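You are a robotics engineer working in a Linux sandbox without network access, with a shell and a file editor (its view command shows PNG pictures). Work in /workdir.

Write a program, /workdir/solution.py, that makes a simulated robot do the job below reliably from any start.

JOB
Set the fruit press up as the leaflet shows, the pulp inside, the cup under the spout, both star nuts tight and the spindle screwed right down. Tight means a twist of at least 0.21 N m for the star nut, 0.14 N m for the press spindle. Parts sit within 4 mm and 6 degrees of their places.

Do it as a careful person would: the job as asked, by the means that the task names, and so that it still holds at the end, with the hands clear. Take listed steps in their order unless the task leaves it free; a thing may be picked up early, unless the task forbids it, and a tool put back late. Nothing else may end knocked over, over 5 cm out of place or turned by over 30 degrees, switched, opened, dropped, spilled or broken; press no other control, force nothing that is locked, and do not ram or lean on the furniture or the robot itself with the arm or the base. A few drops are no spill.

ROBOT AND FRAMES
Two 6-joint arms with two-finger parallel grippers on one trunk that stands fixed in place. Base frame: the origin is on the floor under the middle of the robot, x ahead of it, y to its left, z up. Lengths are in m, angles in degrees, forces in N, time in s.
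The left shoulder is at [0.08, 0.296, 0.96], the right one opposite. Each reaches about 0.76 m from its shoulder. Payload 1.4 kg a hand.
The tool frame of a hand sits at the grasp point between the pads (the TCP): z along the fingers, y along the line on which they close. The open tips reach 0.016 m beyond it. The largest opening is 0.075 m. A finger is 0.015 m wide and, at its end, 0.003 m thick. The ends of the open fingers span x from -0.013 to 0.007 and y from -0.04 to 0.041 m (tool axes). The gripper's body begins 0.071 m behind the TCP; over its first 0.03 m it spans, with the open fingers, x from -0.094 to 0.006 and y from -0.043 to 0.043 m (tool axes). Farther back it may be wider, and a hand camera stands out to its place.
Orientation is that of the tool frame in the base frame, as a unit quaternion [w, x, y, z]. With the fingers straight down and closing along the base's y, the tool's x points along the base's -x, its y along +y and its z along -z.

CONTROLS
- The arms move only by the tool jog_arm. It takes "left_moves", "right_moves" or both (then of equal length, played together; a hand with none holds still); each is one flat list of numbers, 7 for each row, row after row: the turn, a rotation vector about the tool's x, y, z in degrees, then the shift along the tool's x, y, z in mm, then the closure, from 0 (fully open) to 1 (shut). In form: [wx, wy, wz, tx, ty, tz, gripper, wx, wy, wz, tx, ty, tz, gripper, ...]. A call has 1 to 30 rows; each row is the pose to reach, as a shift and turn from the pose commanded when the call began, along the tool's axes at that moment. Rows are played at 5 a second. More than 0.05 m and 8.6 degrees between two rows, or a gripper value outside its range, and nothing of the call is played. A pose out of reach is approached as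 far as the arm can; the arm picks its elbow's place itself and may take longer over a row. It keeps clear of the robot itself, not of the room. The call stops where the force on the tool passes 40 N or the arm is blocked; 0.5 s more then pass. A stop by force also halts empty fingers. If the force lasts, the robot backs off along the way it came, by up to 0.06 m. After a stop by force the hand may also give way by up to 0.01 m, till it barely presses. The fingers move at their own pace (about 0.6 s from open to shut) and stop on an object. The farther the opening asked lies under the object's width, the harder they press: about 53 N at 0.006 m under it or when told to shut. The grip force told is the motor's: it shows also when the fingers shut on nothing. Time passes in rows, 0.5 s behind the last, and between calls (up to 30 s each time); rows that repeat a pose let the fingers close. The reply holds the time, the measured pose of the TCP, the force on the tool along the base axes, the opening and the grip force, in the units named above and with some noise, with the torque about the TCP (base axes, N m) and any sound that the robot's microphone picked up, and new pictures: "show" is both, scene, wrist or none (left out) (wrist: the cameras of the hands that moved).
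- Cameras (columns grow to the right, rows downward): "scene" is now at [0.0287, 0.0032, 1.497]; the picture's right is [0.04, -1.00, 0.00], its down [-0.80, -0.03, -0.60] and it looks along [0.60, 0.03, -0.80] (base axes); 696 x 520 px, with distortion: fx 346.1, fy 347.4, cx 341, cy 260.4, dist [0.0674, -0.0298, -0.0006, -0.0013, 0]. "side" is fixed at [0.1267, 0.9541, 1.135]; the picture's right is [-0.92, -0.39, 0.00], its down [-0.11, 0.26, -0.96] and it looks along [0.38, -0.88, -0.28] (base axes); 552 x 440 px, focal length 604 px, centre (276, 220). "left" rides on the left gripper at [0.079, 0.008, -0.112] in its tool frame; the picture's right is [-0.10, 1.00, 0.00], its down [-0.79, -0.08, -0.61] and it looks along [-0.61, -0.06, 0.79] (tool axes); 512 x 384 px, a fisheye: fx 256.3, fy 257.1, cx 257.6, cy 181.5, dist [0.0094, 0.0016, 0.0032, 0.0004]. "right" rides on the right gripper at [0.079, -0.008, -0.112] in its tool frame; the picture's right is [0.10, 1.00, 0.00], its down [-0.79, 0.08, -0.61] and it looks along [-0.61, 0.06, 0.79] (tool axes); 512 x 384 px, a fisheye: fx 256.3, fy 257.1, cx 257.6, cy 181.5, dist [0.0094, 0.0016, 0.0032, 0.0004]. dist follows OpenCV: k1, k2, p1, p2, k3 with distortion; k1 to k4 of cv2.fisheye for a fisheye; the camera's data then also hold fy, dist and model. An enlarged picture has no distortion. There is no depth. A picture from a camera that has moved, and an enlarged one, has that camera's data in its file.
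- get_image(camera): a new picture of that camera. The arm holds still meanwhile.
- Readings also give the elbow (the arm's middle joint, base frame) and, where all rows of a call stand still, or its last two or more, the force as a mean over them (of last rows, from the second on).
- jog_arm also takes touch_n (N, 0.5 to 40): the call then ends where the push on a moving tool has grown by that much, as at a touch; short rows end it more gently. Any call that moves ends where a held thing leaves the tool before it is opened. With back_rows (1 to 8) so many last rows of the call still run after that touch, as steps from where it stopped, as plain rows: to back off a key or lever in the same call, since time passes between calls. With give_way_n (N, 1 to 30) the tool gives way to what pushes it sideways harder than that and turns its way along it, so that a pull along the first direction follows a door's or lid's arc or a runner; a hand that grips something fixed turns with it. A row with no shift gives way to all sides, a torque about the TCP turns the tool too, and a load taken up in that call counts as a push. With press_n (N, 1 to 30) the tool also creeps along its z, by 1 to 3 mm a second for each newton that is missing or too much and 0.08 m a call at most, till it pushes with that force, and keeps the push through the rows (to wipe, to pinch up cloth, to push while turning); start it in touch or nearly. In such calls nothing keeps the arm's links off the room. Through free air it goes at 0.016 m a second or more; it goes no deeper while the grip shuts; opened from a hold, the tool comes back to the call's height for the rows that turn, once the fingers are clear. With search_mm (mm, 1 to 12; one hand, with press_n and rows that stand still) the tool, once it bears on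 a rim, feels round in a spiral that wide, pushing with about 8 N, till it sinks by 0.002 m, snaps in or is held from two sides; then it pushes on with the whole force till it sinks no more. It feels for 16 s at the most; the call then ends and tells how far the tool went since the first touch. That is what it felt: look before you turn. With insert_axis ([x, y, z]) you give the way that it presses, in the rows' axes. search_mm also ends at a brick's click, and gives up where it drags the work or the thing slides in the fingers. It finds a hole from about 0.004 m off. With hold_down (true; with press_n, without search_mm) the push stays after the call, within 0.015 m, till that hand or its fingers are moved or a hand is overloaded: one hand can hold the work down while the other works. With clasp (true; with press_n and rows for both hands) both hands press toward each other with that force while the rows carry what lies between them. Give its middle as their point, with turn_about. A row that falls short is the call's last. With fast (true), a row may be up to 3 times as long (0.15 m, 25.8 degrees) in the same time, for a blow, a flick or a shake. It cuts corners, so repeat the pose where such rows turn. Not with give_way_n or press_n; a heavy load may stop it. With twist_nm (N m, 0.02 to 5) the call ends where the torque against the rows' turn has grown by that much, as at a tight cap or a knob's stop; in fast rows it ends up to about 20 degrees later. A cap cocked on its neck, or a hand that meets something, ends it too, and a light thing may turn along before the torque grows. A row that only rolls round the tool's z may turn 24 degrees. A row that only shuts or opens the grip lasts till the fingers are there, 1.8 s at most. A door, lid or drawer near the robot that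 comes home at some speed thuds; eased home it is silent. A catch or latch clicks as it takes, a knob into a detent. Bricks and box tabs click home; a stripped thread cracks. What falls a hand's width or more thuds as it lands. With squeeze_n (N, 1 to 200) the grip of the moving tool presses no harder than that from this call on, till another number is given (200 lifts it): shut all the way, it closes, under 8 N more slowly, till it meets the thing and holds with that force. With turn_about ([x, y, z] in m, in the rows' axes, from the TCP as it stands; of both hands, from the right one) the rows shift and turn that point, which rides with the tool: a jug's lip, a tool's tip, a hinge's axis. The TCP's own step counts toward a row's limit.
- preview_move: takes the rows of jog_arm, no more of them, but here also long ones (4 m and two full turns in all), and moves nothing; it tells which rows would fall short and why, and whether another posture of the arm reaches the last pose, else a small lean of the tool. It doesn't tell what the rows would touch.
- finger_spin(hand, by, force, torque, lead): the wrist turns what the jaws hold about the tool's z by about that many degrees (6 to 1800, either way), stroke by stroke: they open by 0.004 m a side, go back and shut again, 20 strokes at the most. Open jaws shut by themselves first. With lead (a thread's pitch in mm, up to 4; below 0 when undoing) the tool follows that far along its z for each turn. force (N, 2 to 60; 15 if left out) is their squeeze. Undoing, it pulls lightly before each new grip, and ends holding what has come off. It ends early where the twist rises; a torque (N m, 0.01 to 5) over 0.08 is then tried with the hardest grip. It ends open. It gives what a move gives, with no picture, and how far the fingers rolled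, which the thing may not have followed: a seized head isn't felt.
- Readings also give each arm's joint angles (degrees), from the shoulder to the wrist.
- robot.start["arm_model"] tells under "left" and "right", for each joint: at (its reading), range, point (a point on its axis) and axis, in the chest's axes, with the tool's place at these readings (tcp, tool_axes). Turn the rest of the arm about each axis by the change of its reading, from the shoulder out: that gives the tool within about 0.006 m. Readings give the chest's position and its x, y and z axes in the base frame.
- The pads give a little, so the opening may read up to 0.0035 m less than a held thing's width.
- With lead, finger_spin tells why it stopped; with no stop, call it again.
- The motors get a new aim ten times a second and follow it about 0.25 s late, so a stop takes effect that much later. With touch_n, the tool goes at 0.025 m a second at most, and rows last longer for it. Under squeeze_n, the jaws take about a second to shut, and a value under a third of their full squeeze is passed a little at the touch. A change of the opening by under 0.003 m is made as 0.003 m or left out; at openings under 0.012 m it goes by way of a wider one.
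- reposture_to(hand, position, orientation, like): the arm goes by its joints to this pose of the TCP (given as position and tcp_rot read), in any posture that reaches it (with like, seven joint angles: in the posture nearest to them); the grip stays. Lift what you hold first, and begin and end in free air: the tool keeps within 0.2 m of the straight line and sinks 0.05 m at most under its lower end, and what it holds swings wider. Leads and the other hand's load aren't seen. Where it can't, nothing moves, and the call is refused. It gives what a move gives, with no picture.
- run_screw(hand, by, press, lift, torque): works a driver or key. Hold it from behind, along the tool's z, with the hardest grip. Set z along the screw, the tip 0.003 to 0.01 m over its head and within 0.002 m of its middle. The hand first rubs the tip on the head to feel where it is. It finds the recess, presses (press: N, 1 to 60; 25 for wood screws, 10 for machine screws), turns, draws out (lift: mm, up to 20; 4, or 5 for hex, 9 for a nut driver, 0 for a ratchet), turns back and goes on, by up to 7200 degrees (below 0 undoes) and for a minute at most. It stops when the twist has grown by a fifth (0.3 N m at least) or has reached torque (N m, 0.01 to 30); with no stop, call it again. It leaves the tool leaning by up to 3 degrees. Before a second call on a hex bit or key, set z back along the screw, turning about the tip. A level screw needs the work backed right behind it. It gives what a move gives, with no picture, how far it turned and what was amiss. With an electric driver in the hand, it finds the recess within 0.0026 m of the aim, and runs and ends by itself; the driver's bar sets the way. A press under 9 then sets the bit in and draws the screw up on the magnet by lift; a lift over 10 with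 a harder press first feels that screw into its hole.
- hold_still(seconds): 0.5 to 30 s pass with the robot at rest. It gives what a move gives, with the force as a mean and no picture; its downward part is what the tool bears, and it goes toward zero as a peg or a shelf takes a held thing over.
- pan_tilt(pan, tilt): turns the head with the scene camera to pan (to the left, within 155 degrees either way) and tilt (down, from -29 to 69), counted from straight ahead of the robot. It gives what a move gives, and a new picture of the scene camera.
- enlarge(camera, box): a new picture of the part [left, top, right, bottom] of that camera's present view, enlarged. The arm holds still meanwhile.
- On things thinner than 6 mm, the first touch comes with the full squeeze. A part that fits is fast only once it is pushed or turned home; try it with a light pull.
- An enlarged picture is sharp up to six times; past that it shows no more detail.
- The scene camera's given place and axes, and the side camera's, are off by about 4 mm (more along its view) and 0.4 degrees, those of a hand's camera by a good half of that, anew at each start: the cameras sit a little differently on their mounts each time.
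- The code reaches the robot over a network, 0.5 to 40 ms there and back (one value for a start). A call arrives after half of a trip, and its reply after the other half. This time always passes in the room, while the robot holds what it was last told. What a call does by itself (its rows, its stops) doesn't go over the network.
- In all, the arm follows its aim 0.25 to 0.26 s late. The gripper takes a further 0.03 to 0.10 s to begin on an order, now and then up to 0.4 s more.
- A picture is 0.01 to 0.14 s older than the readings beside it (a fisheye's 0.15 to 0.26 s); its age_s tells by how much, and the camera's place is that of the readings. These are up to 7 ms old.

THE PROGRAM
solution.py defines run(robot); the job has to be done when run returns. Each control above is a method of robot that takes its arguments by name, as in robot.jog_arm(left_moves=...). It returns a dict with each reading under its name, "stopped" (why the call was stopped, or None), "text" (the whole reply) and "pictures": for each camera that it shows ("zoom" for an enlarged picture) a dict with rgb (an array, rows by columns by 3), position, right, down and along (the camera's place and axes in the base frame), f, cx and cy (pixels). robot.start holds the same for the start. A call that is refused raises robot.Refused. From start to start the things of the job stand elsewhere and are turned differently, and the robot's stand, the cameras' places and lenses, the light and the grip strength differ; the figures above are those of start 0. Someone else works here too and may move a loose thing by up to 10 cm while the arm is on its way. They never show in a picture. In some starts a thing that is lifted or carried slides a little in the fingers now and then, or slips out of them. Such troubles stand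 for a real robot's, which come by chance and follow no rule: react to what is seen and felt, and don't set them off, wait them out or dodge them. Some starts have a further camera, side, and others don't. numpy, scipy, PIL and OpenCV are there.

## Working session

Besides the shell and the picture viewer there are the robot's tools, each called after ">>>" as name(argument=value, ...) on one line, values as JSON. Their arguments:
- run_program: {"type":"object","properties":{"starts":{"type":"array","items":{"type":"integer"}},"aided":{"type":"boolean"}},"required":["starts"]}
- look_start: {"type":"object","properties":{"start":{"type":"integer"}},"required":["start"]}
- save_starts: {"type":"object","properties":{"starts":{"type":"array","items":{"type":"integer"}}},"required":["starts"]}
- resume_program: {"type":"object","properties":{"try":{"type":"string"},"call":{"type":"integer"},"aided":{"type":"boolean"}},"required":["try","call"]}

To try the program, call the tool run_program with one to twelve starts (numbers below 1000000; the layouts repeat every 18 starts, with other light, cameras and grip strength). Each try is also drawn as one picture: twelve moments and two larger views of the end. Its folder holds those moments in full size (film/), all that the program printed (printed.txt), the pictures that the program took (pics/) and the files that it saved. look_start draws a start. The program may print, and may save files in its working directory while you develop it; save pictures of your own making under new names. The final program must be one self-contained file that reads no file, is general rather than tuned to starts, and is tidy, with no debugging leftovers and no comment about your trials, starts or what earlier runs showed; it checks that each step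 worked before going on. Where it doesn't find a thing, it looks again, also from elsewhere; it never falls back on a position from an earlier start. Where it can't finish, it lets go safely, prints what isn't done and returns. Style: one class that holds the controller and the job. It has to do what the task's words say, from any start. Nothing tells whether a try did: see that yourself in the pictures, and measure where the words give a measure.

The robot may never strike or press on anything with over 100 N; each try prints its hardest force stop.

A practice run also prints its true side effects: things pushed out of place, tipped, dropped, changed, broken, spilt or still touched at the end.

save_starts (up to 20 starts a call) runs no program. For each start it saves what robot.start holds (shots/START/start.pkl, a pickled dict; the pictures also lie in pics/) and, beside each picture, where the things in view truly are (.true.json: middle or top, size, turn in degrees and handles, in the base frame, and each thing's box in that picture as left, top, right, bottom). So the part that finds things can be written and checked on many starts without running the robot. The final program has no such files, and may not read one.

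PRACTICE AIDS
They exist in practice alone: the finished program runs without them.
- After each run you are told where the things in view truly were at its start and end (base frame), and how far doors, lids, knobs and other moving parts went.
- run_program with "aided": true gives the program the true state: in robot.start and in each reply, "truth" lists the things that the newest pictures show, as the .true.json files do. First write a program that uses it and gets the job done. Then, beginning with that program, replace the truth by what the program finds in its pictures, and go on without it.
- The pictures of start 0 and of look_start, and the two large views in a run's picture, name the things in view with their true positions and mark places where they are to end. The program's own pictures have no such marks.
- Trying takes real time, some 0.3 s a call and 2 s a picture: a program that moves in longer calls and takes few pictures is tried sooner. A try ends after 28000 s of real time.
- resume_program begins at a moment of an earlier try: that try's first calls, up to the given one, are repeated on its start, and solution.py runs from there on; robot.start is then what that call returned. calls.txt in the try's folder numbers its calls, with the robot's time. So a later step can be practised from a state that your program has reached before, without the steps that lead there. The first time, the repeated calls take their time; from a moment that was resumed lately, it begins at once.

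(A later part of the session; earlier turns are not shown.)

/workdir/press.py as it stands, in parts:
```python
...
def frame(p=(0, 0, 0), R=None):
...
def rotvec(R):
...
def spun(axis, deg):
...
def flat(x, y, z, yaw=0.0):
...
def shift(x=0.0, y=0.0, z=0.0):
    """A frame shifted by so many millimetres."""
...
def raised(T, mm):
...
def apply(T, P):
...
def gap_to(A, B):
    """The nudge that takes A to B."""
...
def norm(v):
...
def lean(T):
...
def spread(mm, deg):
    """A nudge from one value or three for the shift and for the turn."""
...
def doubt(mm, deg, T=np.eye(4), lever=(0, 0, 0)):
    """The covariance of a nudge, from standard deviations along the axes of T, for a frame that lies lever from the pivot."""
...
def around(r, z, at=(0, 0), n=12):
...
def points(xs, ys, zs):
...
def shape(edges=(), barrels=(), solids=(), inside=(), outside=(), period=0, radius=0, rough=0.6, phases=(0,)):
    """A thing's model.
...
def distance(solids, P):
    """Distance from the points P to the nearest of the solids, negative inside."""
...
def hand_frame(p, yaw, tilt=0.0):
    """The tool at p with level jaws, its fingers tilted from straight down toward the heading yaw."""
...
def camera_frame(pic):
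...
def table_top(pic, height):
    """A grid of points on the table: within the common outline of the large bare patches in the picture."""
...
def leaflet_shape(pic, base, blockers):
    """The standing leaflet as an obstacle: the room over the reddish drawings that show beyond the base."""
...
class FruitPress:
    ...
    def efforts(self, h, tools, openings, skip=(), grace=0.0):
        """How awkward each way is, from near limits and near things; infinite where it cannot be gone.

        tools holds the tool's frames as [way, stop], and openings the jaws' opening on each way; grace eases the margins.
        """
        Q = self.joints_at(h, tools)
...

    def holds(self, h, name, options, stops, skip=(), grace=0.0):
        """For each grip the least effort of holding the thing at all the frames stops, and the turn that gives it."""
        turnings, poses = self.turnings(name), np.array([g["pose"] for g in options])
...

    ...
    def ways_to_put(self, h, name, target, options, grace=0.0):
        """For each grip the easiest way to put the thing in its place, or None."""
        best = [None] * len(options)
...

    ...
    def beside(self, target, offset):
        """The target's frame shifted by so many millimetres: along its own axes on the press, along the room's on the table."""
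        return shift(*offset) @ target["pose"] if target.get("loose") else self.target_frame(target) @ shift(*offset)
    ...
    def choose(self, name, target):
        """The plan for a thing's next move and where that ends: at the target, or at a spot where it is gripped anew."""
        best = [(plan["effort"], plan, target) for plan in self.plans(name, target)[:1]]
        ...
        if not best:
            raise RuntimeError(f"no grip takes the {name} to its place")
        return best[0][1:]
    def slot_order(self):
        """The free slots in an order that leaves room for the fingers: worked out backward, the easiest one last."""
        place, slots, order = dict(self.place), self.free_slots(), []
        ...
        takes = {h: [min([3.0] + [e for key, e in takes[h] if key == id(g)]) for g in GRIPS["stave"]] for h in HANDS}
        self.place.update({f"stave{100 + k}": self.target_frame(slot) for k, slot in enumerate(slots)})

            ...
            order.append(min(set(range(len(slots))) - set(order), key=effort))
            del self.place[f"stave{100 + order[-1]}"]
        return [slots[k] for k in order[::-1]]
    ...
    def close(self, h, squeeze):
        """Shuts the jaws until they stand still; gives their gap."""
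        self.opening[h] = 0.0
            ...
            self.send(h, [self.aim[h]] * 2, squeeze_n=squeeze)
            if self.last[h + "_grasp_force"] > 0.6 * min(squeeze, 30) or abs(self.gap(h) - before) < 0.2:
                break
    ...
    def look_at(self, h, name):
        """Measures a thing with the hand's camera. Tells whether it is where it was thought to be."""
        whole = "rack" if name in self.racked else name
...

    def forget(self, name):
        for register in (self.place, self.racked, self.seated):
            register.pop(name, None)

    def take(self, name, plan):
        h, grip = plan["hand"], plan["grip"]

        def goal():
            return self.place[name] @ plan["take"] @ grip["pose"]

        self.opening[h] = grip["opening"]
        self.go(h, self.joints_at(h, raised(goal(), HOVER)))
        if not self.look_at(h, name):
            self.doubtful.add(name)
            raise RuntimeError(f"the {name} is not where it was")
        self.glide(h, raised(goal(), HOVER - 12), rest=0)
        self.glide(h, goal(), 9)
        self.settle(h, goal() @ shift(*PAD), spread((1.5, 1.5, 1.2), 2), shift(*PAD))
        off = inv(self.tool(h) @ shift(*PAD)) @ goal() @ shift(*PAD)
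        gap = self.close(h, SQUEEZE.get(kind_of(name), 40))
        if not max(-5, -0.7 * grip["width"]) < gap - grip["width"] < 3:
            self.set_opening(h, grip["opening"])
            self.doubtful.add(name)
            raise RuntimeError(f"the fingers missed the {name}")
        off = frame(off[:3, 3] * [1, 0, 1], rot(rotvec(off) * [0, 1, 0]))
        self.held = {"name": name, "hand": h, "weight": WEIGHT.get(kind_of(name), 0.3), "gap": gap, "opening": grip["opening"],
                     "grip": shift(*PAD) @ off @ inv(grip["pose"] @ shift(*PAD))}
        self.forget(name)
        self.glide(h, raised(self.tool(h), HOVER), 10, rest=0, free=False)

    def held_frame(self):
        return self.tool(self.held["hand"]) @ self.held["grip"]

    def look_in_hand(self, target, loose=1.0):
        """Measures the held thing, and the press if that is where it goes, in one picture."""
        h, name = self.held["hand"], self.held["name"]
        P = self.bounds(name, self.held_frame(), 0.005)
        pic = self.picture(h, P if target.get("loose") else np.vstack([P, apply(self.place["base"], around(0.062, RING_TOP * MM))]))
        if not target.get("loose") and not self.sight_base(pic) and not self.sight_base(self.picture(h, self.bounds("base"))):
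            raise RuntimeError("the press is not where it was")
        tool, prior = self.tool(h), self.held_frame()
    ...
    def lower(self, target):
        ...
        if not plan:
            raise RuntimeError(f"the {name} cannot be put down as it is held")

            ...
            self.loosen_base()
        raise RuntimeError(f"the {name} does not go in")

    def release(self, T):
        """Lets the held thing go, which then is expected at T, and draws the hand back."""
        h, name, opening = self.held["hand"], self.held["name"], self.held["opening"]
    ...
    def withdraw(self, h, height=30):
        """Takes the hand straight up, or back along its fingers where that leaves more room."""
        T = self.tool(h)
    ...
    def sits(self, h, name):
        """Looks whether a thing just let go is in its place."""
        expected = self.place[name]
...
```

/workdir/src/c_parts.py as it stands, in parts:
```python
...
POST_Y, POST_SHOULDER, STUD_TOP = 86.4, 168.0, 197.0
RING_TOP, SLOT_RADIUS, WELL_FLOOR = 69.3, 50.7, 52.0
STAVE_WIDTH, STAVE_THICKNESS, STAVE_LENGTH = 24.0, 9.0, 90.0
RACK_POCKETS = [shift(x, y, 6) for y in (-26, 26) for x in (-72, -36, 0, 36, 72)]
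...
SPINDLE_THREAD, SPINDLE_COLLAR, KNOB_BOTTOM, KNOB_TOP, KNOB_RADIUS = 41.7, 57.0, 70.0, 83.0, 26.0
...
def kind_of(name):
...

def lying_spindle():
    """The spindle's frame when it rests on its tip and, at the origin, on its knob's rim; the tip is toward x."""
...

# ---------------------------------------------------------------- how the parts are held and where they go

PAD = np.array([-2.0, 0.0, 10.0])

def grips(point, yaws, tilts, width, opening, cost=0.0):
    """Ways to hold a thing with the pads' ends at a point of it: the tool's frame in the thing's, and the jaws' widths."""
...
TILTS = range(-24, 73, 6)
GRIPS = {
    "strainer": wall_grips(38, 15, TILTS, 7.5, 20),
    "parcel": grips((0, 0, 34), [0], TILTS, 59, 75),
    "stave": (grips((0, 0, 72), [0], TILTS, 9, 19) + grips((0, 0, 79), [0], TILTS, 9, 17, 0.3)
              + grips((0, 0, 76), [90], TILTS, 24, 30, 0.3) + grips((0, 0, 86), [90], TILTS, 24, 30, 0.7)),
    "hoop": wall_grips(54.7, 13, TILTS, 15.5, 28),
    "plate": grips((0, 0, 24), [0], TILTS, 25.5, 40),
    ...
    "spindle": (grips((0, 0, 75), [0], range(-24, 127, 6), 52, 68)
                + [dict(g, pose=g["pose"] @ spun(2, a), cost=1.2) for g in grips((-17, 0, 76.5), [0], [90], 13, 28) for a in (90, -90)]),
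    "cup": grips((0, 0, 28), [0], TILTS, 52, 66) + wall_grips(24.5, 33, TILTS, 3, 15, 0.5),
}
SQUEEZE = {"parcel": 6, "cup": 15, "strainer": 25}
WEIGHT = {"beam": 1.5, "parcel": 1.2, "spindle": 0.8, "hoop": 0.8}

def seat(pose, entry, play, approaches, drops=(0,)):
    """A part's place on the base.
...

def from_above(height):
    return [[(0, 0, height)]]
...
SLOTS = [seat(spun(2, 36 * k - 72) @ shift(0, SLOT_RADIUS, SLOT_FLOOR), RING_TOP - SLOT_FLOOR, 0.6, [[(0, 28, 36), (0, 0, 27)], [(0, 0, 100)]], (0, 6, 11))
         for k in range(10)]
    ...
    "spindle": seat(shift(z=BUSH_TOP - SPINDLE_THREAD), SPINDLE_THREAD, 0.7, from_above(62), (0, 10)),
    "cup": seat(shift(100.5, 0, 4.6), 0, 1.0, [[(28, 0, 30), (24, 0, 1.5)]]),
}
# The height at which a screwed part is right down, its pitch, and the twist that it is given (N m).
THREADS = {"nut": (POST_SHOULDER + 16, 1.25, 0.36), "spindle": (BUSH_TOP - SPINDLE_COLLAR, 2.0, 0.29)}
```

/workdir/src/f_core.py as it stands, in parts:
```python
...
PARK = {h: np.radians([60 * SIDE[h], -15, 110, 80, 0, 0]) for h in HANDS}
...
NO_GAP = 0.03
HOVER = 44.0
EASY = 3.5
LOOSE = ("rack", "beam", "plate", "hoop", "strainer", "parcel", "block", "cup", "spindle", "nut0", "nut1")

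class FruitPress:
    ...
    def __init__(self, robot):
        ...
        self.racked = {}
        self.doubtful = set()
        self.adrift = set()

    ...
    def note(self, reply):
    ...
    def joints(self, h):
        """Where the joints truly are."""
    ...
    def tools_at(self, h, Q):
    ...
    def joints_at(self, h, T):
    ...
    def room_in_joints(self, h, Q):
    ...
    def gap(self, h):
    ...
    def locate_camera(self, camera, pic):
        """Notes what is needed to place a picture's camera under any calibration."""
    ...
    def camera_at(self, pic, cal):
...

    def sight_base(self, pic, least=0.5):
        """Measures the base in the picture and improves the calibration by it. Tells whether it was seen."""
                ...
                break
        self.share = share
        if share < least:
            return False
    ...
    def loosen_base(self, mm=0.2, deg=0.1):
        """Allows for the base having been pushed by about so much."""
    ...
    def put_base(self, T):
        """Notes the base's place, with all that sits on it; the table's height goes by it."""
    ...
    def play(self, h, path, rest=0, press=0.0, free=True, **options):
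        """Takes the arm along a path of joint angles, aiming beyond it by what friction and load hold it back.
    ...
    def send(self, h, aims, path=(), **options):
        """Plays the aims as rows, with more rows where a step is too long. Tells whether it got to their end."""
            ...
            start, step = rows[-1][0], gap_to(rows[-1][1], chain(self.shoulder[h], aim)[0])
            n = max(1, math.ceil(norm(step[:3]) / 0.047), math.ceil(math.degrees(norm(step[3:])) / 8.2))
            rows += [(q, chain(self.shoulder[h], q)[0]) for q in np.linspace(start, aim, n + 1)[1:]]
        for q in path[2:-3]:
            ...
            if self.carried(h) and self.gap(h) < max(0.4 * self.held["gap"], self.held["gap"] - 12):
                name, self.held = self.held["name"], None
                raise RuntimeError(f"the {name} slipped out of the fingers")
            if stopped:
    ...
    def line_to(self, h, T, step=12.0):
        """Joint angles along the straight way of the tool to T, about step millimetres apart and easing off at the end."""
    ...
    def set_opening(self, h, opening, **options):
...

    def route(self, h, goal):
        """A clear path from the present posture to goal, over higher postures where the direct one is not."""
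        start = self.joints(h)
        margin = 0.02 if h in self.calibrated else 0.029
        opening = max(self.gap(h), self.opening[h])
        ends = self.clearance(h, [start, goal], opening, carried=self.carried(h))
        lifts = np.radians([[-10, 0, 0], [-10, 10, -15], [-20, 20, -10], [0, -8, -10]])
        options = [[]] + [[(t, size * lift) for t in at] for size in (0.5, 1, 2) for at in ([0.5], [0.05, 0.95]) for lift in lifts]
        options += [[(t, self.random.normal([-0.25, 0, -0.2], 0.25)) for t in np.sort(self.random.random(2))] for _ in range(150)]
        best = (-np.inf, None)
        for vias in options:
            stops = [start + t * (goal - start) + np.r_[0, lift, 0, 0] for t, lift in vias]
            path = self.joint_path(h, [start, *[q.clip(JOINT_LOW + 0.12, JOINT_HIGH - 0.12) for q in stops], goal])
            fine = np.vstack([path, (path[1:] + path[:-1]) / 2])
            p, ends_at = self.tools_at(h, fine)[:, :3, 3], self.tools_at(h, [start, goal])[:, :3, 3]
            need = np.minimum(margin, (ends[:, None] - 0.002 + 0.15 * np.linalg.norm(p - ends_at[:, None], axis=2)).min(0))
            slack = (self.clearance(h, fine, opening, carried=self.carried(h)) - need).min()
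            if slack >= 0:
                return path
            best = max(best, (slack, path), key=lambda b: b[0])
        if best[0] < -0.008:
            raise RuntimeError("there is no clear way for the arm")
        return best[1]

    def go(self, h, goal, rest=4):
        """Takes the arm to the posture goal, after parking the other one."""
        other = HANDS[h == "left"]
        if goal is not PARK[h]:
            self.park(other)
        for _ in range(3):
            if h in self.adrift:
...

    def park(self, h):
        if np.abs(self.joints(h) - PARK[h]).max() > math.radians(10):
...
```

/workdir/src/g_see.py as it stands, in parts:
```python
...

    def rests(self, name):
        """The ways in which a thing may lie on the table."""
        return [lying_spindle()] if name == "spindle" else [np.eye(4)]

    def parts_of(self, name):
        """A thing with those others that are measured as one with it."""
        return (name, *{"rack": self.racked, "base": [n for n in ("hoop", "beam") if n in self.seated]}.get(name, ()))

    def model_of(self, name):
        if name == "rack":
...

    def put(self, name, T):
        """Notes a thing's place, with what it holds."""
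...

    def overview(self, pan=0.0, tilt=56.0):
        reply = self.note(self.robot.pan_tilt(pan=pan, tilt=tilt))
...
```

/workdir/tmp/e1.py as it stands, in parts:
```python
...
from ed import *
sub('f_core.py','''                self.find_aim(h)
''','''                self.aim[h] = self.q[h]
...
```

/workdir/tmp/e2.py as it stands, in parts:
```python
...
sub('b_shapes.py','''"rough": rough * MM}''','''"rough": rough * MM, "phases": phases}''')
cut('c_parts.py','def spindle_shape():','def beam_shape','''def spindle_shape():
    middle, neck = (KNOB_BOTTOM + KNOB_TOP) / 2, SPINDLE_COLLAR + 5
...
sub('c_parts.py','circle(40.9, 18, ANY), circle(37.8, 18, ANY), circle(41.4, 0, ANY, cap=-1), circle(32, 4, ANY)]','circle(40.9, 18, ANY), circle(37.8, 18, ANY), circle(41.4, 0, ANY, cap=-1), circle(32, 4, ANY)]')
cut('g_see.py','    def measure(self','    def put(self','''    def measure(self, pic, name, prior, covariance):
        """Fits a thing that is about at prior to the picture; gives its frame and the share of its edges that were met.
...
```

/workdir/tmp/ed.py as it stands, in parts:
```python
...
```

```bash
cd /workdir; cat > tmp/e4.py <<'EOF'
from ed import *
# ---- parts
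cut('c_parts.py','def lying_spindle():','# ---------------------------------------------------------------- how the parts','''def on_side(height, length):
    return shift(z=height) @ spun(0, 90) @ shift(z=-length / 2)


# How things lie on the table: as they are laid out, and as they may after a fall. The spindle rests on its tip and its knob.
SPINDLE_SLOPE = math.degrees(math.atan2(KNOB_RADIUS - 4.9, KNOB_BOTTOM - 3))
RESTS = {"spindle": [spun(1, SPINDLE_SLOPE - 90) @ shift(KNOB_RADIUS, 0, -KNOB_BOTTOM)],
         "stave": [np.eye(4), on_side(STAVE_THICKNESS / 2, STAVE_LENGTH)],
         "parcel": [np.eye(4), on_side(29.3, 54)], "cup": [np.eye(4), on_side(26, 39.4)]}
END_OVER_END = shift(z=STAVE_LENGTH) @ spun(0, 180)


''')
cut('c_parts.py','def grips(point','TILTS = ','''def grips(point, yaws, tilts, width, opening, cost=0.0, roll=0.0, wobble=0.8):
    """Ways to hold a thing with the pads' ends at a point of it.

    Each has the tool's frame in the thing's, the jaws' widths, and by how many degrees the thing may rock between the pads.
    """
    return [{"pose": shift(*point) @ spun(0, roll) @ hand_frame((0, 0, 0), yaw, tilt) @ shift(*-PAD), "width": width,
             "opening": opening, "cost": cost + (tilt / 100) ** 2, "wobble": wobble} for yaw in yaws for tilt in tilts]


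def wall_grips(radius, z, width, opening, cost=0.0, flare=0.0):
    return [g for s in (1, -1) for g in grips((0, s * radius, z), [0], TILTS, width, opening, cost, -s * flare, 2.5)]


''')
sub('c_parts.py','wall_grips(38, 15, TILTS, 7.5, 20)','wall_grips(38, 15, 7.5, 20, flare=11)')
sub('c_parts.py','wall_grips(54.7, 13, TILTS, 15.5, 28)','wall_grips(54.7, 13, 15.5, 28)')
sub('c_parts.py','wall_grips(24.5, 33, TILTS, 3, 15, 0.5)','wall_grips(24.5, 33, 3, 15, 0.5)')
sub('c_parts.py','''for a in (90, -90)]),
''','''for a in (90, -90)]
                + grips((0, 0, 64), [0], range(30, 151, 12), 19, 34, 2.0)),
''')
sub('c_parts.py','SQUEEZE = ','''FALLEN_GRIPS = {"stave": grips((0, -4.5, 74), [90], range(42, 109, 6), 24, 38) + grips((0, 4.5, 74), [90], range(-72, -41, 6), 24, 38),
                "parcel": grips((0, 0, 34), [0], range(-72, 109, 6), 59, 75),
                "cup": grips((0, 0, 26), [0], range(-72, 109, 6), 52, 66)}
SQUEEZE = ''')
cut('c_parts.py','def seat(','def from_above','''def seat(pose, entry, play, approaches, drops=(0,), slide=0.0):
    """A part's place on the base.

    entry is the height over it where the part meets its guide, and play the room that it has there. It comes by one
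    of the approaches, each a list of shifts from its place, and may be let go at one of the heights drops. With slide
    it goes down so far out along x, and is then pushed in.
    """
    return {"pose": pose, "entry": entry, "play": play, "approaches": approaches, "drops": drops, "slide": slide}


''')
sub('c_parts.py','seat(shift(100.5, 0, 4.6), 0, 1.0, [[(28, 0, 30), (24, 0, 1.5)]])','seat(shift(100.5, 0, 4.6), 8.3, 1.0, [[(42, 0, 30)]], slide=27)')
sub('c_parts.py','(POST_SHOULDER + 16, 1.25, 0.36)','(POST_SHOULDER + 16, 1.25, 0.35)')
# ---- core
sub('f_core.py','EASY = 3.5\n','EASY = 5.0\nTRIES = 8\nHEAD_VIEWS = ((0, 56), (20, 50), (-20, 50))\n')
sub('f_core.py','        self.doubtful = set()\n','        self.traces = {}\n        self.last_drop = None\n')
sub('f_core.py','        self.share = share\n','')
sub('f_core.py','def sight_base(self, pic, least=0.5)','def sight_base(self, pic, least=0.42)')
sub('f_core.py','''            n = max(1, math.ceil(norm(step[:3]) / 0.047), math.ceil(math.degrees(norm(step[3:])) / 8.2))
''','''            n = max(1, math.ceil(max(norm(step[:3]) / 0.047, math.degrees(norm(step[3:])) / 8.2) / (2 if options.get("fast") else 1)))
''')
sub('f_core.py','''                name, self.held = self.held["name"], None
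''','''                name, self.last_drop, self.held = self.held["name"], self.held_frame()[:3, 3], None
''')
cut('f_core.py','    def route(self','    def go(self','''    def route(self, h, goal):
        """A clear path from the present posture to goal: direct, over lifted postures, or over the best of these varied."""
        start, carried, opening = self.joints(h), self.carried(h), max(self.gap(h), self.opening[h])
        ends, ends_at = self.clearance(h, [start, goal], opening, carried=carried), self.tools_at(h, [start, goal])[:, :3, 3]

        def lifted(t, mm):
            return self.joints_at(h, raised(self.tools_at(h, start + t * (goal - start)), mm))

        options = [np.zeros((0, 6))] + [[lifted(t, mm) for t in at] for mm in (25, 55, 95, 150) for at in ([0.5], [0, 1], [0, 0.5, 1])]
        best = (np.inf,)
        for k in range(len(options) + 250):
            vias = options[k] if k < len(options) else best[2] + self.random.normal(0, 0.1, best[2].shape) * (self.random.random(best[2].shape) < 0.4)
            vias = np.clip(vias, JOINT_LOW + 0.1, JOINT_HIGH - 0.1)
            path = self.joint_path(h, [start, *vias, goal])
            fine = np.vstack([path, (path[1:] + path[:-1]) / 2])
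            away = np.linalg.norm(self.tools_at(h, fine)[:, :3, 3] - ends_at[:, None], axis=2)
            need = np.minimum(0.02 if h in self.calibrated else 0.029, (ends[:, None] - 0.002 + 0.15 * away).min(0))
            short = (need - self.clearance(h, fine, opening, carried=carried)).clip(0)
            if short.max() < (1 if k < len(options) else 2.5) * MM:
                return path
            if len(vias) > 1 and short.sum() < best[0]:
                best = (short.sum(), short.max(), vias, path)
        if best[1] > 8 * MM:
            raise RuntimeError("there is no clear way for the arm")
        return best[3]

''')
cut('f_core.py','    def park(self',None,'''    def parked(self, h):
        return np.abs(self.joints(h) - PARK[h]).max() < math.radians(10)

    def park(self, *hands):
        for h in hands:
            if not self.parked(h):
                self.go(h, PARK[h], 0)
''')
sub('f_core.py','''        other = HANDS[h == "left"]
        if goal is not PARK[h]:
            self.park(other)
''','''        if goal is not PARK[h]:
            self.park(HANDS[h == "left"])
''')
# ---- see
cut('g_see.py','    def rests(self','    def parts_of','''    def rests(self, name):
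        """The ways in which a thing may lie on the table."""
        return RESTS.get(kind_of(name), [np.eye(4)])[:None if name in self.traces else 1]

    def whole(self, name):
        """The thing with which this one is measured."""
        return "rack" if name in self.racked else name

''')
sub('g_see.py','    def put(self','''    def sight(self, pic, name, T, least=0.5):
        """Looks for a thing at T, then farther around, and notes where it is. Tells whether it was seen."""
        for covariance, more in ((doubt((1.5, 1.5, 2.5), (1.5, 1.5, 1)), 0.0), (doubt((3, 3, 7), (4, 4, 3)), 0.15)):
            seen, share = self.measure(pic, name, T, covariance)
            if share > least + more:
                self.put(name, seen)
                return True
        return False

    def put(self''')
cut('g_see.py','    def overview(self',None,'''    def forget(self, name):
        for part in self.parts_of(name):
            self.place.pop(part, None)
        self.racked.pop(name, None)
        self.seated.pop(name, None)

    def trace(self, name, T):
        """Notes a place at which to look first if the thing goes missing."""
        self.traces[name] = [T, *self.traces.get(name, [])[:1]]

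    def overview(self, pan, tilt):
        reply = self.note(self.robot.pan_tilt(pan=pan, tilt=tilt))
        self.lens["scene"] = dict(reply["pictures"]["scene"], given=camera_frame(reply["pictures"]["scene"]))
        return self.locate_camera("scene", self.lens["scene"])

    def tiles(self):
        """Enlarged pictures from the head of the table around the base."""
        middle = self.place["base"][:3, 3]
        return [self.picture("scene", middle + points([-0.22, 0.24], [y - 0.24, y + 0.24], [0])) for y in (0.3, 0, -0.34)]

    def find_base(self):
        """Measures the press from the head, searching for it if it is not where it was. Gives the head's picture."""
        for view in HEAD_VIEWS:
            pic, place = self.overview(*view), dict(self.place)
            self.loosen_base(1.0, 0.5)
            seen = "base" in place and self.sight_base(self.picture("scene", self.bounds("base")), 0.5)
            if not seen:
                self.ground = table_top(pic, self.table) if "base" not in place else self.ground
                self.place = {name: T for name, T in place.items() if name not in ("base", *self.seated)}
                self.loosen_base(8.0, 4.0)
                seen = self.search([pic], ["base"]) and self.sight_base(self.picture("scene", self.bounds("base")), 0.5)
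            if seen:
                pic["frame"] = self.camera_at(pic, self.cal)
                return pic
            self.place = place
        raise RuntimeError("the press base is not to be seen")

    def survey(self):
        """Parks the arms and finds the things from the head."""
        for h in HANDS:
            self.play(h, self.joint_path(h, [self.joints(h), np.r_[self.joints(h)[0], PARK[h][1:]], PARK[h]]))
        pic = self.find_base()
        self.racked = {f"stave{k}": k for k in range(len(RACK_POCKETS))}
        pics = self.tiles()
        self.search([pic], ["rack", "beam"])
        self.search(pics, [n for n in LOOSE if n not in self.place and kind_of(n) not in ("nut", "spindle")])
        self.shapes["leaflet"] = leaflet_shape(pic, self.place["base"], self.blockers(pic))
        self.place["leaflet"] = flat(0, 0, self.table)
        self.search(pics, [n for n in LOOSE if n not in self.place], 0.95)

    def inspect(self, name, point, within):
        """Looks with a hand's camera for a thing near a point: at its traces there, and on the table."""
        for h in sorted(HANDS, key=lambda h: norm(point - self.shoulder[h])):
            Q = self.viewpoints(h, point + 0.02 * UP, (0.2, 0.3), [name])
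            if len(Q):
                self.go(h, Q[np.argmax(np.minimum(self.room_in_joints(h, Q), 15) + self.random.random(len(Q)))], 5)
                pic = self.picture(h, point + np.vstack([around(within + 0.03, 0), around(within + 0.03, 0.04)]))
                return (any(self.sight(pic, name, T) for T in self.traces.get(name, []) if norm(T[:3, 3] - point) < within)
                        or self.search([pic], [name], 1.0, np.linalg.norm((self.ground - point)[:, :2], axis=1) < within))
        return False

    def find(self, name):
        """Looks for a thing from the head, then with the hands: where it seems to be, where it was, and where the head cannot see."""
        self.park(*HANDS)
        pic, traces = self.find_base(), self.traces.get(name, [])
        if any(self.sight(self.picture("scene", self.bounds(name, T, 0.02)), name, T, 0.6) for T in traces):
            return
        seems = self.search([*self.tiles(), pic], [name], 0.95)
        spots = [(np.r_[self.bounds(name).mean(0)[:2], self.table], 0.06)] if seems else []
        spots += [(T[:3, 3], 0.11) for T in traces] * 2
        hidden_spots = [self.last_drop[:2]] if self.last_drop is not None else []
        hidden_spots += [(0.22, y) for y in (0, 0.15, -0.15, 0.3, -0.3)] + [self.place["base"][:2, 3] + p for p in ((0.15, 0), (0, 0.15), (0, -0.15))]
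        for point, within in spots + [(np.r_[p, self.table], 0.11) for p in hidden_spots]:
            self.forget(name)
            if self.inspect(name, point, within):
                return
        raise RuntimeError(f"the {name} is not to be found")
''')
EOF
cd tmp && python e4.py && cd .. && cat > src/h_plan.py <<'EOF'

    # ------------------------------------------------------------ choosing grips

    def fallen(self, name):
        return kind_of(name) in FALLEN_GRIPS and name in self.place and lean(self.place[name]) > 45

    def turnings(self, name):
        """The turns that make no difference to a thing."""
        ends = [np.eye(4), END_OVER_END] if kind_of(name) == "stave" and self.fallen(name) else [np.eye(4)]
        return np.array([end @ spun(2, a) for end in ends for a in np.arange(0, 360, self.shape_of(name)["period"] or 15)])

    def efforts(self, h, tools, openings, skip=(), grace=0.0):
        """How awkward each way is, from near limits and near things; infinite where it cannot be gone.

        tools holds the tool's frames as [way, stop], and openings the jaws' opening on each way; grace eases the margins.
        """
        Q = self.joints_at(h, tools)
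        room = self.room_in_joints(h, Q).min(1) - 2 + grace
        clear = np.where(room > 0, NO_GAP, 0)
        for stop, opening in itertools.product(range(Q.shape[1]), set(openings)):
            ways = np.flatnonzero((clear > 0) & (openings == opening))
            if len(ways):
                clear[ways] = np.minimum(clear[ways], self.clearance(h, Q[ways, stop], opening, skip, fine=True) + 2 * grace * MM)
        return np.where(clear > 0, 3 / (room.clip(0) + 0.5) + 3 / (clear.clip(0) / MM + 0.5), np.inf)

    def holds(self, h, name, options, stops, skip=(), grace=0.0):
        """For each grip the least effort of holding the thing at all the frames stops, and the turn that gives it."""
        turnings, poses = self.turnings(name), np.array([g["pose"] for g in options])
        tools = np.array(stops)[None, None] @ turnings[None, :, None] @ poses[:, None, None]
        openings = np.repeat([g["opening"] for g in options], len(turnings))
        effort = self.efforts(h, tools.reshape(-1, len(stops), 4, 4), openings, skip, grace).reshape(len(options), -1)
        return effort.min(1), turnings[effort.argmin(1)]

    def ways_to_take(self, h, name):
        """The grips with which the hand can take the thing from where it is."""
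        T, options = self.place[name], (FALLEN_GRIPS if self.fallen(name) else GRIPS)[kind_of(name)]
        effort, turn = self.holds(h, name, options, [T, raised(T, HOVER / 2), raised(T, HOVER)])
        return [{"name": name, "hand": h, "grip": g, "take": t, "effort": e + g["cost"]}
                for g, e, t in zip(options, effort, turn) if e < np.inf]

    def ways_to_put(self, h, name, target, options, grace=0.0):
        """For each grip the easiest way to put the thing in its place, or None."""
        best = [None] * len(options)
        for approach, drop in itertools.product(target["approaches"], target["drops"]) if options else ():
            corners = np.array([*approach, *{(x, 0, drop): x for x in (target["slide"], 0)}], float)
            stops = [self.beside(target, p) for p in (*corners[::-1], *(corners[1:] + corners[:-1]) / 2)]
            effort, turn = self.holds(h, name, options, stops, [name], grace)
            for i, e in enumerate(effort + 0.06 * drop):
                if e < (best[i]["effort"] if best[i] else np.inf):
                    best[i] = {"effort": e, "put": turn[i], "approach": approach, "drop": drop}
        return best

    def way_to_put_held(self, target):
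        grip = {"pose": inv(self.held["grip"]), "opening": self.held["opening"]}
        return self.ways_to_put(self.held["hand"], self.held["name"], target, [grip], 1.5)[0]

    def target_frame(self, target):
        return target["pose"] if target.get("loose") else self.place["base"] @ target["pose"]

    def beside(self, target, offset):
        """The target's frame shifted by so many millimetres: along its own axes on the press, along the room's on the table."""
        return shift(*offset) @ target["pose"] if target.get("loose") else self.target_frame(target) @ shift(*offset)

    def takes(self, *names):
        """For each hand the easiest way to take one of these like things with each grip."""
        ways = {h: sorted((way for name in names for way in self.ways_to_take(h, name)), key=lambda way: -way["effort"]) for h in HANDS}
        return {h: list({id(way["grip"]): way for way in ways[h]}.values()) for h in HANDS}

    def easiest(self, name, takes, target):
        """The easiest of the takes whose grip also puts the thing in its place, with the way to do so; or None."""
        plans = [{**take, **put, "effort": take["effort"] + put["effort"]} for h, ways in takes.items()
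                 for take, put in zip(ways, self.ways_to_put(h, name, target, [way["grip"] for way in ways])) if put]
        return min(plans, key=lambda plan: plan["effort"], default=None)

    def free_slots(self):
        return [slot for slot in SLOTS if not any(np.allclose(slot["pose"], T) for T in self.seated.values())]

    def spots(self, name):
        """Places where a thing can be set down for a while: free slots for a stave, and the free table away from its edges."""
        yield from self.free_slots() if kind_of(name) == "stave" else ()
        rim, body = cv2.convexHull(self.ground[:, :2].astype(np.float32)), self.bounds(name, self.rests(name)[0])
        room = 0.04 + np.linalg.norm((body - body.mean(0))[:, :2], axis=1).max()
        for x, y, yaw in self.random.uniform((0.26, -0.48, 0), (0.56, 0.48, 360), (1500, 3)):
            T = flat(x, y, self.table, yaw) @ frame(-body.mean(0) * [1, 1, 0])
            if cv2.pointPolygonTest(rim, (x, y), True) > room and all(
                    distance(self.shape_of(n)["solids"], apply(inv(B) @ T, body)).min() > 0.025 for n, B in self.place.items() if n != name):
                yield dict(seat(T @ self.rests(name)[0], 0, 2.5, from_above(HOVER)), loose=True)

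    def choose(self, name, target):
        """The plan for a thing's next move and where that ends: at the target, or at a spot where it is gripped anew."""
        here, takes = self.place[name], self.takes(name)
        plan = self.easiest(name, takes, target)
        best = (plan["effort"] if plan else np.inf, plan, target)
        for count, spot in enumerate(itertools.islice(self.spots(name), 150)):
            if best[0] < EASY + count / 5:
                break
            first = spot is not target and self.easiest(name, takes, spot)
            if first:
                self.place[name] = self.target_frame(spot)
                then = self.easiest(name, self.takes(name), target)
                self.place[name] = here
                best = min(best, ((first["effort"] + then["effort"]) * 0.7 + 2 if then else np.inf, first, spot), key=lambda b: b[0])
        if best[0] == np.inf:
            raise RuntimeError(f"no grip takes the {name} to its place")
        return best[1:]

    def slot_order(self):
        """The free slots in an order that leaves room for the fingers: worked out backward, the easiest one last."""
        slots, order, takes = self.free_slots(), [], self.takes(*self.racked)
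        for h in HANDS:
            efforts = {id(way["grip"]): way["effort"] for way in takes[h]}
            takes[h] = [{"grip": g, "effort": min(3.0, efforts.get(id(g), 3.0))} for g in GRIPS["stave"]]
        self.place.update({f"stave{100 + k}": self.target_frame(slot) for k, slot in enumerate(slots)})

        def effort(k):
            return (self.easiest(f"stave{100 + k}", takes, slots[k]) or {"effort": np.inf})["effort"]

        while len(order) < len(slots):
            order.append(min(set(range(len(slots))) - set(order), key=effort))
            del self.place[f"stave{100 + order[-1]}"]
        return [slots[k] for k in order[::-1]]
EOF
cat > src/i_handle.py <<'EOF'

    # ------------------------------------------------------------ taking and putting

    def close(self, h, squeeze):
        """Shuts the jaws until they stand still; gives their gap."""
        self.opening[h] = 0.0
        for _ in range(6):
            before = self.gap(h)
            self.send(h, [self.aim[h]] * 2, squeeze_n=squeeze)
            if self.last[h + "_grasp_force"] > 0.6 * min(squeeze, 30) or abs(self.gap(h) - before) < 0.2:
                break
        return self.gap(h)

    def grasp(self, h, grip, squeeze):
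        """Shuts the jaws. Tells whether they hold something as wide as the grip expects; if not, they open again."""
        if max(-5, -0.7 * grip["width"]) < self.close(h, squeeze) - grip["width"] < 4.5:
            return True
        self.set_opening(h, grip["opening"])
        return False

    def lose(self, name, why):
        """Gives up a thing's place, so that it will be looked for."""
        self.trace(name, self.place[name])
        self.forget(name)
        raise RuntimeError(f"the {name} {why}")

    def look_at(self, h, name):
        """Measures a thing with the hand's camera. Tells whether it is where it was thought to be."""
        whole = self.whole(name)
        pic = self.picture(h, np.vstack([self.bounds(name, margin=0.025), self.bounds(whole)]))
        if name in self.seated:
            self.sight_base(pic)
        T, share = self.measure(pic, whole, self.place[whole], doubt((5, 5, 2), (0.4, 0.4, 2)) / (1 + 8 * (name in self.seated)))
        if share > 0.45:
            self.put(whole, T)
        return share > 0.45

    def take(self, name, plan, stop):
        """Takes a thing up as planned, in order to bring it to stop."""
        h, grip = plan["hand"], plan["grip"]

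        def goal():
            return self.place[name] @ plan["take"] @ grip["pose"]

        self.opening[h] = grip["opening"]
        self.go(h, self.joints_at(h, raised(goal(), HOVER)))
        if not self.look_at(h, name):
            self.lose(self.whole(name), "is not where it was")
        self.glide(h, raised(goal(), HOVER - 12), rest=0)
        self.glide(h, goal(), 9)
        self.settle(h, goal() @ shift(*PAD), spread((1.5, 1.5, 1.2), 2), shift(*PAD))
        off = inv(self.tool(h) @ shift(*PAD)) @ goal() @ shift(*PAD)
        if not self.grasp(h, grip, SQUEEZE.get(kind_of(name), 40)):
            self.lose(name, "is not between the fingers")
        held_at = shift(*PAD) @ frame(off[:3, 3] * [1, 0, 1], rot(rotvec(off) * [0, 1, 0])) @ inv(grip["pose"] @ shift(*PAD))
        self.held = {"name": name, "hand": h, "weight": WEIGHT.get(kind_of(name), 0.3), "gap": self.gap(h), "opening": grip["opening"],
                     "wobble": grip["wobble"], "grip": held_at, "first grip": held_at, "stops": [stop, stop]}
        self.trace(name, self.place[name])
        self.forget(name)
        self.glide(h, raised(self.tool(h), HOVER), 10, rest=0, free=False)

    def held_frame(self):
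        return self.tool(self.held["hand"]) @ self.held["grip"]

    def picture_with_press(self, h, name, T):
        return self.picture(h, np.vstack([self.bounds(name, T, 0.008), apply(self.place["base"], around(0.062, RING_TOP * MM))]))

    def look_in_hand(self, target, scale=1.0):
        """Measures the held thing, and the press if that is where it goes, in one picture.

        A thing that does not fit where it was last seen, within a doubt of this scale, may have slid in the fingers.
        """
        h, name, wobble = self.held["hand"], self.held["name"], self.held["wobble"]
        if target.get("loose"):
            pic = self.picture(h, self.bounds(name, self.held_frame(), 0.008))
        else:
            pic = self.picture_with_press(h, name, self.held_frame())
            if not self.sight_base(pic) and not self.sight_base(self.picture(h, self.bounds("base"))):
                raise RuntimeError("the press is not where it was")
            pic["frame"] = self.camera_at(pic, self.cal)
        tool, least = self.tool(h), 0.4
        for grip, mm, deg in ((self.held["grip"], scale * np.array([1.5, 1.0, 1.5]), scale * np.array([wobble, 2.5, 0.8])),
                              (self.held["first grip"], (5, 1, 5), (2 * wobble, 8, 1))):
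            T, share = self.measure(pic, name, tool @ grip, doubt(mm, deg, tool, apply(tool, grip[:3, 3]) - apply(tool, PAD * MM)))
            if share > least:
                self.held["grip"], least = inv(tool) @ T, share + 0.05
            if share > 0.7:
                break

    def seen_inside(self, home, entry):
        """Tells whether a picture shows the held thing within its guide, which ends at the frame home."""
        pic = self.picture_with_press(self.held["hand"], self.held["name"], self.held_frame())
        base, met = self.measure(pic, "base", self.place["base"], doubt(2, 0.5))
        T, share = self.measure(pic, self.held["name"], self.held_frame(), doubt((1, 1, 2), 1.5))
        off = gap_to(home, self.place["base"] @ inv(base) @ T)[:3] / MM
        return min(met, share) > 0.4 and off[2] < entry - 3 and norm(off[:2]) < 2.5

    def lower(self, target):
        """Brings the held thing into its place."""
        h, name, plan = self.held["hand"], self.held["name"], self.way_to_put_held(target)
        if not plan:
            raise RuntimeError(f"the {name} cannot be put down as it is held")
        out, entry, inside = target["slide"], target["entry"], max(plan["drop"], target["entry"] - 6)

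        def part_at(*offset):
            return self.beside(target, offset) @ plan["put"]

        def tool_at(*offset):
            return part_at(*offset) @ inv(self.held["grip"])

        def sinks_to(z, slack):
            self.glide(h, tool_at(out, 0, z), 4, free=False, press=0.5)
            short = (self.held_frame()[2, 3] - part_at(out, 0, z)[2, 3]) / MM
            return short < 5 if target.get("loose") else short < slack or self.seen_inside(part_at(out, 0, 0), entry)

        tolerance = spread((target["play"], target["play"], 1.2), (1.2, 1.2, 1.5 if self.shape_of(name)["period"] else 20))
        self.go(h, self.joints_at(h, tool_at(*plan["approach"][0])))
        self.look_in_hand(target)
        for offset in plan["approach"][1:]:
            self.glide(h, tool_at(*offset), 7, rest=0)
        self.trace(name, self.target_frame(target))
        for attempt in range(5):
            self.glide(h, tool_at(out, 0, entry + 3), 7)
            self.look_in_hand(target, 0.4 + 0.3 * min(attempt, 2))
            self.settle(h, part_at(out, 0, entry + 3), tolerance, self.held["grip"])
            entered = sinks_to(inside, 1.8)
            if not entered and attempt:
                circle = [tool_at(*p) for p in around(1.0 + 0.6 * attempt, inside - 2, (out, 0), 10)]
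                self.play(h, self.joints_at(h, circle), free=False, press=1.0)
                entered = sinks_to(inside, 1.8)
            if entered and (inside == plan["drop"] or sinks_to(plan["drop"], 2.5)):
                if out:
                    self.glide(h, tool_at(-1.5, 0, 0), 3, free=False, press=0.5)
                return
            self.loosen_base()
        raise RuntimeError(f"the {name} does not go in")

    def release(self, T):
        """Lets the held thing go, which then is expected at T, and draws the hand back."""
        h, name, opening = self.held["hand"], self.held["name"], self.held["opening"]
        self.place[name], self.held = T, None
        self.set_opening(h, opening)
        self.withdraw(h)

    def withdraw(self, h, height=30):
        """Takes the hand straight up, or back along its fingers where that leaves more room."""
        T = self.tool(h)
        ways = [raised(T, height), raised(T, height / 2) @ shift(z=-height / 2), T @ shift(z=-height), raised(T, height / 3), T]
        for goal in ways:
            path = self.line_to(h, goal, 9)
            clear = self.clearance(h, [self.joints(h), *path], self.opening[h] or self.gap(h), carried=self.carried(h))
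            if self.room_in_joints(h, path).min() > 0 and clear[1:].min() > min(clear[0], 0) - 1.5 * MM:
                self.play(h, path, 3)
                return

    def is_at(self, name, target):
        return norm(gap_to(self.place[name], self.target_frame(target))[:3]) < 3.5 * MM and lean(self.place[name]) < 5

    def sits(self, h, name, target):
        """Looks whether a thing just let go is in its place."""
        pic = self.picture_with_press(h, name, self.place[name])
        self.loosen_base()
        self.sight_base(pic)
        return self.sight(pic, name, self.target_frame(target), 0.45) and self.is_at(name, target)

    def note_seated(self, name, target):
        self.seated[name] = target["pose"]
        self.put_base(self.place["base"])

    def put_down(self):
        """Brings the held thing to the stop that it was taken for; when that has failed twice, to a free spot."""
        h, name = self.held["hand"], self.held["name"]
        spots = (spot for spot in itertools.islice(self.spots(name), 100) if spot.get("loose") and self.way_to_put_held(spot))
        stop = self.held["stops"].pop() if self.held["stops"] else next(spots, None)
        if stop is None:
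            raise RuntimeError(f"there is no room to put the {name} down")
        self.lower(stop)
        self.release(self.target_frame(stop))
        if not stop.get("loose"):
            if not self.sits(h, name, stop):
                self.forget(name)
                raise RuntimeError(f"the {name} is not seen in its place")
            self.note_seated(name, stop)
EOF
```

```text
(no output)
```

```bash
cd /workdir; grep -A200 'sweep nut0' runs/022_start5/log.txt | cut -c1-150 | awk 'NR<=75'; grep -n 'twist' runs/022_start*/log.txt | wc -l; sed -n '/sweep spindle/,/CHECKPOINT 18/p' runs/022_start6/log.txt | grep -v 'close\|base ' | cut -c1-130 | tail -32
```

```text
[359 744s] sweep nut0 right 6 [315. 195. 135.]
[361 748s]   base right True share 0.65 moved -0.2 -0.1 -0.2 0.0 -0.0 -0.0 | base -0.1 -0.0 -0.0 -0.0
[361 748s]   measure nut0 0.41 -0.0 0.2 0.6 -0.1 -0.0 -0.0
[361 748s]   screw seen 191.61366642271105 counted 191.0
[364 756s]   close 1 gap 29.2 15.0
[368 776s]   close 1 gap 29.2 14.9
[372 794s]   close 1 gap 29.2 14.6
[376 812s]   base right True share 0.71 moved -0.5 -0.5 -0.1 -0.0 0.0 0.0 | base -0.2 -0.2 -0.0 -0.0
[376 812s]   measure nut0 0.44 0.3 0.4 0.7 -0.2 0.1 0.0
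[376 812s]   screw seen 189.81212652307556 counted 189.1
[377 814s]   close 1 gap 29.2 14.6
[381 832s]   close 1 gap 28.9 15.1
[385 850s]   close 1 gap 28.9 14.6
[389 870s]   close 1 gap 28.6 14.6
[393 887s]   base right True share 0.68 moved -0.2 -0.4 -0.1 -0.0 0.0 0.0 | base -0.1 -0.2 0.0 0.0
[393 887s]   measure nut0 0.49 0.5 0.5 0.3 -0.2 0.2 0.0
[393 887s]   screw seen 187.23583970186075 counted 187.0
[394 889s]   close 1 gap 28.6 14.6
[398 908s]   close 1 gap 28.6 15.5
[402 928s]   close 1 gap 28.6 14.6
[406 947s]   close 1 gap 28.6 15.0
[410 964s]   base right True share 0.64 moved 0.4 -0.0 -0.1 0.0 -0.0 -0.0 | base 0.1 -0.0 -0.0 -0.0
[410 964s]   measure nut0 0.49 0.5 0.6 0.0 -0.2 0.2 0.0
[410 964s]   screw seen 184.61430032757698 counted 184.6
[411 967s]   close 1 gap 28.6 14.8
[415 985s]   close 1 gap 28.6 14.9
[416 985s]   !! stopped in row 4 (right hand): the torque grew by the amount asked; the commanded pose is now the measured one []
[417 988s]   fix_aim set()
[420 992s]   twist 0.07 yaw 33.5 off -3.0 -0.6 13.1 gap 45.6
[421 993s]   close 1 gap 28.2 51.4
[421 993s]   twist 0.06 yaw 33.2 off -1.6 0.0 12.9 gap 28.2
[422 994s]   twist 0.41 yaw 31.3 off -1.1 0.3 13.2 gap 28.2
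[423 995s]   twist 0.33 yaw 30.7 off -1.1 0.3 13.0 gap 28.2
[424 996s]   twist 0.30 yaw 29.3 off -1.3 0.4 13.2 gap 28.2
[425 998s]   twist 0.39 yaw 28.3 off -0.9 0.6 13.3 gap 28.2
[426 999s]   twist 0.34 yaw 27.6 off -0.8 0.3 12.8 gap 28.2
[427 1000s]   twist 0.36 yaw 26.4 off -0.7 0.2 12.9 gap 27.9
[428 1001s]   twist 0.34 yaw 25.5 off -0.7 0.2 12.9 gap 27.9
[429 1002s]   twist 0.40 yaw 24.8 off -0.8 0.3 12.8 gap 27.9
[430 1003s]   twist 0.34 yaw 24.0 off -0.5 0.2 12.9 gap 27.9
[431 1004s]   twist 0.39 yaw 22.8 off -0.8 0.1 12.8 gap 27.9
[432 1005s]   twist 0.48 yaw 22.5 off -0.9 -0.0 13.3 gap 27.9
[436 1014s]   glide -1.5 -0.4 22.1 err -0.6 -0.0 -0.2 0.1 -0.1 0.2 F -10.9 -2.0 -4.4 
[437 1014s]   base right True share 0.67 moved -0.1 0.2 -0.2 0.0 -0.0 -0.0 | base -0.1 0.1 -0.0 -0.0
[437 1014s]   measure nut0 0.60 -0.2 0.3 0.3 -0.1 -0.1 -0.0
[437 1014s]   screw seen 184.30988979642615 counted 184.0
[437 1014s] CHECKPOINT 16 cpu 138
[437 1014s] CHOOSE nut1 -> seat right tilt 30 w 29 drop 0 via (0, 0, 25) effort 0.7 at 261.5 -62.0
[439 1020s]   measure nut1 0.63 1.9 -2.2 0.9 0.0 0.0 -0.0
[441 1024s]   glide 2.8 1.3 -30.9 err -1.5 -1.7 -0.8 -0.4 0.3 0.2 F -0.6 0.9 4.5 
[442 1025s]   settle True 1 -1.5 -1.8 -0.8 -0.4 0.3 0.2 -> 1.0 0.1 -0.5 0.1 -0.1 -0.7
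[443 1026s]   close 1 gap 28.2 40.6
[446 1033s]   base right True share 0.56 moved -0.1 0.5 -0.0 0.0 0.0 -0.1 | base -0.0 0.1 0.1 -0.0
[446 1033s]   measure nut1 0.63 0.9 0.1 -0.4 -2.1 3.4 0.0
[447 1035s]   glide -0.8 -2.3 -16.6 err 1.5 -0.7 0.6 -0.2 0.0 -0.3 F 8.4 6.6 1.9 
[448 1035s]   base right True share 0.57 moved 0.3 0.0 0.3 0.0 -0.0 -0.0 | base 0.1 0.0 -0.0 -0.0
[448 1035s]   measure nut1 0.52 0.2 0.0 -0.0 0.0 -0.1 -0.0
[449 1037s]   settle True 1 1.4 -0.6 0.2 -0.2 -0.0 -0.3 -> 0.6 0.3 -0.3 -0.3 0.0 1.0
[450 1039s]   glide -0.6 -0.3 -8.7 err -0.6 -0.3 1.9 -0.0 0.0 0.3 F 7.9 4.9 2.6 
[453 1042s]   base right True share 0.54 moved -0.3 0.2 -0.2 0.0 0.0 -0.0 | base -0.1 0.0 0.0 -0.0
[453 1042s]   measure nut1 0.66 0.2 0.5 0.3 -0.2 0.0 0.0
[453 1042s] SITS nut1 True
[453 1042s] sweep nut1 right 36 [292.5 217.5 142.5]
[455 1045s]   base right True share 0.73 moved 0.0 0.3 0.1 0.0 0.0 0.0 | base 0.0 0.1 0.0 0.0
[455 1045s]   measure nut1 0.55 -0.0 0.1 1.0 -0.1 0.1 0.0
[455 1045s]   screw seen 191.986444516403 counted 191.0
[458 1052s]   close 1 gap 28.6 14.4
[462 1069s]   close 1 gap 28.9 14.8
[466 1086s]   close 1 gap 28.9 14.9
[470 1100s]   base right True share 0.71 moved -0.8 -0.9 -0.5 -0.0 0.0 0.0 | base -0.2 -0.5 -0.1 0.0
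[470 1100s]   measure nut1 0.54 -0.4 -0.1 0.4 -0.0 -0.3 0.0
[470 1100s]   screw seen 189.89692770021094 counted 189.4
[471 1102s]   close 1 gap 28.6 14.6
[475 1118s]   close 1 gap 28.9 15.0
[479 1136s]   close 1 gap 28.9 14.8
213
[708 1692s]   twist 0.12 yaw -61.4 off -1.7 -1.3 75.5 gap 52.1
[709 1693s]   twist 0.13 yaw -63.9 off -1.9 -1.6 75.6 gap 52.3
[710 1694s]   twist 0.13 yaw -66.2 off -2.0 -1.5 75.7 gap 52.3
[711 1695s]   twist 0.14 yaw -68.4 off -2.1 -1.3 75.8 gap 52.3
[712 1696s]   twist 0.17 yaw -70.6 off -2.0 -1.0 75.7 gap 52.3
[713 1698s]   twist 0.19 yaw -72.5 off -2.0 -0.9 75.6 gap 52.3
[714 1699s]   twist 0.18 yaw -74.6 off -2.0 -1.0 75.7 gap 52.3
[718 1706s]   settle True 1 -2.0 -0.4 -2.6 -0.2 0.5 0.0 -> 0.1 -0.6 -0.5 1.5 0.2 0.6
[723 1722s]   measure spindle 0.64 -0.1 -0.0 -1.9 -0.0 -0.3 -0.0
[723 1722s]   screw seen 140.61639655457947 counted 142.5
[740 1784s]   measure spindle 0.64 -0.0 -0.0 -2.5 0.1 -0.1 -0.0
[740 1784s]   screw seen 136.71466117308216 counted 139.2
[742 1786s]   !! stopped in row 18 (right hand): the torque grew by the amount asked; the commanded pose is now the measured one [
[743 1794s]   fix_aim set()
[746 1801s]   twist 0.15 yaw 3.1 off -1.0 0.4 78.1 gap 68.1
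[747 1802s]   twist 0.11 yaw 3.0 off -0.1 0.6 77.9 gap 51.9
[748 1804s]   twist 0.33 yaw 0.8 off 0.0 0.5 77.8 gap 51.9
[749 1805s]   twist 0.33 yaw -0.4 off 0.1 0.5 77.7 gap 51.9
[750 1806s]   twist 0.33 yaw -0.6 off 0.0 0.4 77.7 gap 51.9
[751 1807s]   twist 0.34 yaw -1.7 off 0.0 0.6 77.7 gap 51.9
[752 1808s]   twist 0.38 yaw -2.0 off 0.0 0.5 77.7 gap 51.9
[753 1809s]   twist 0.35 yaw -2.9 off 0.3 0.3 77.7 gap 51.9
[754 1810s]   twist 0.34 yaw -4.1 off 0.4 0.2 77.8 gap 51.9
[755 1811s]   twist 0.33 yaw -4.4 off 0.4 0.2 77.5 gap 51.9
[756 1812s]   twist 0.36 yaw -5.8 off 0.5 0.3 77.7 gap 51.9
[757 1814s]   twist 0.32 yaw -5.9 off 0.4 0.4 77.4 gap 51.9
[758 1815s]   twist 0.41 yaw -6.4 off 0.3 0.4 77.6 gap 51.9
[759 1816s]   twist 0.46 yaw -7.5 off 0.3 0.2 77.6 gap 51.9
[763 1823s]   glide 1.1 0.5 24.1 err -0.0 1.5 -0.9 0.1 0.3 0.0 F -1.1 0.3 -5.0 
[764 1823s]   measure spindle 0.52 -0.0 0.0 -2.4 -0.2 -0.0 0.0
[764 1823s]   screw seen 135.59672539688472 counted 137.9
[764 1823s] CHECKPOINT 18 cpu 160
```

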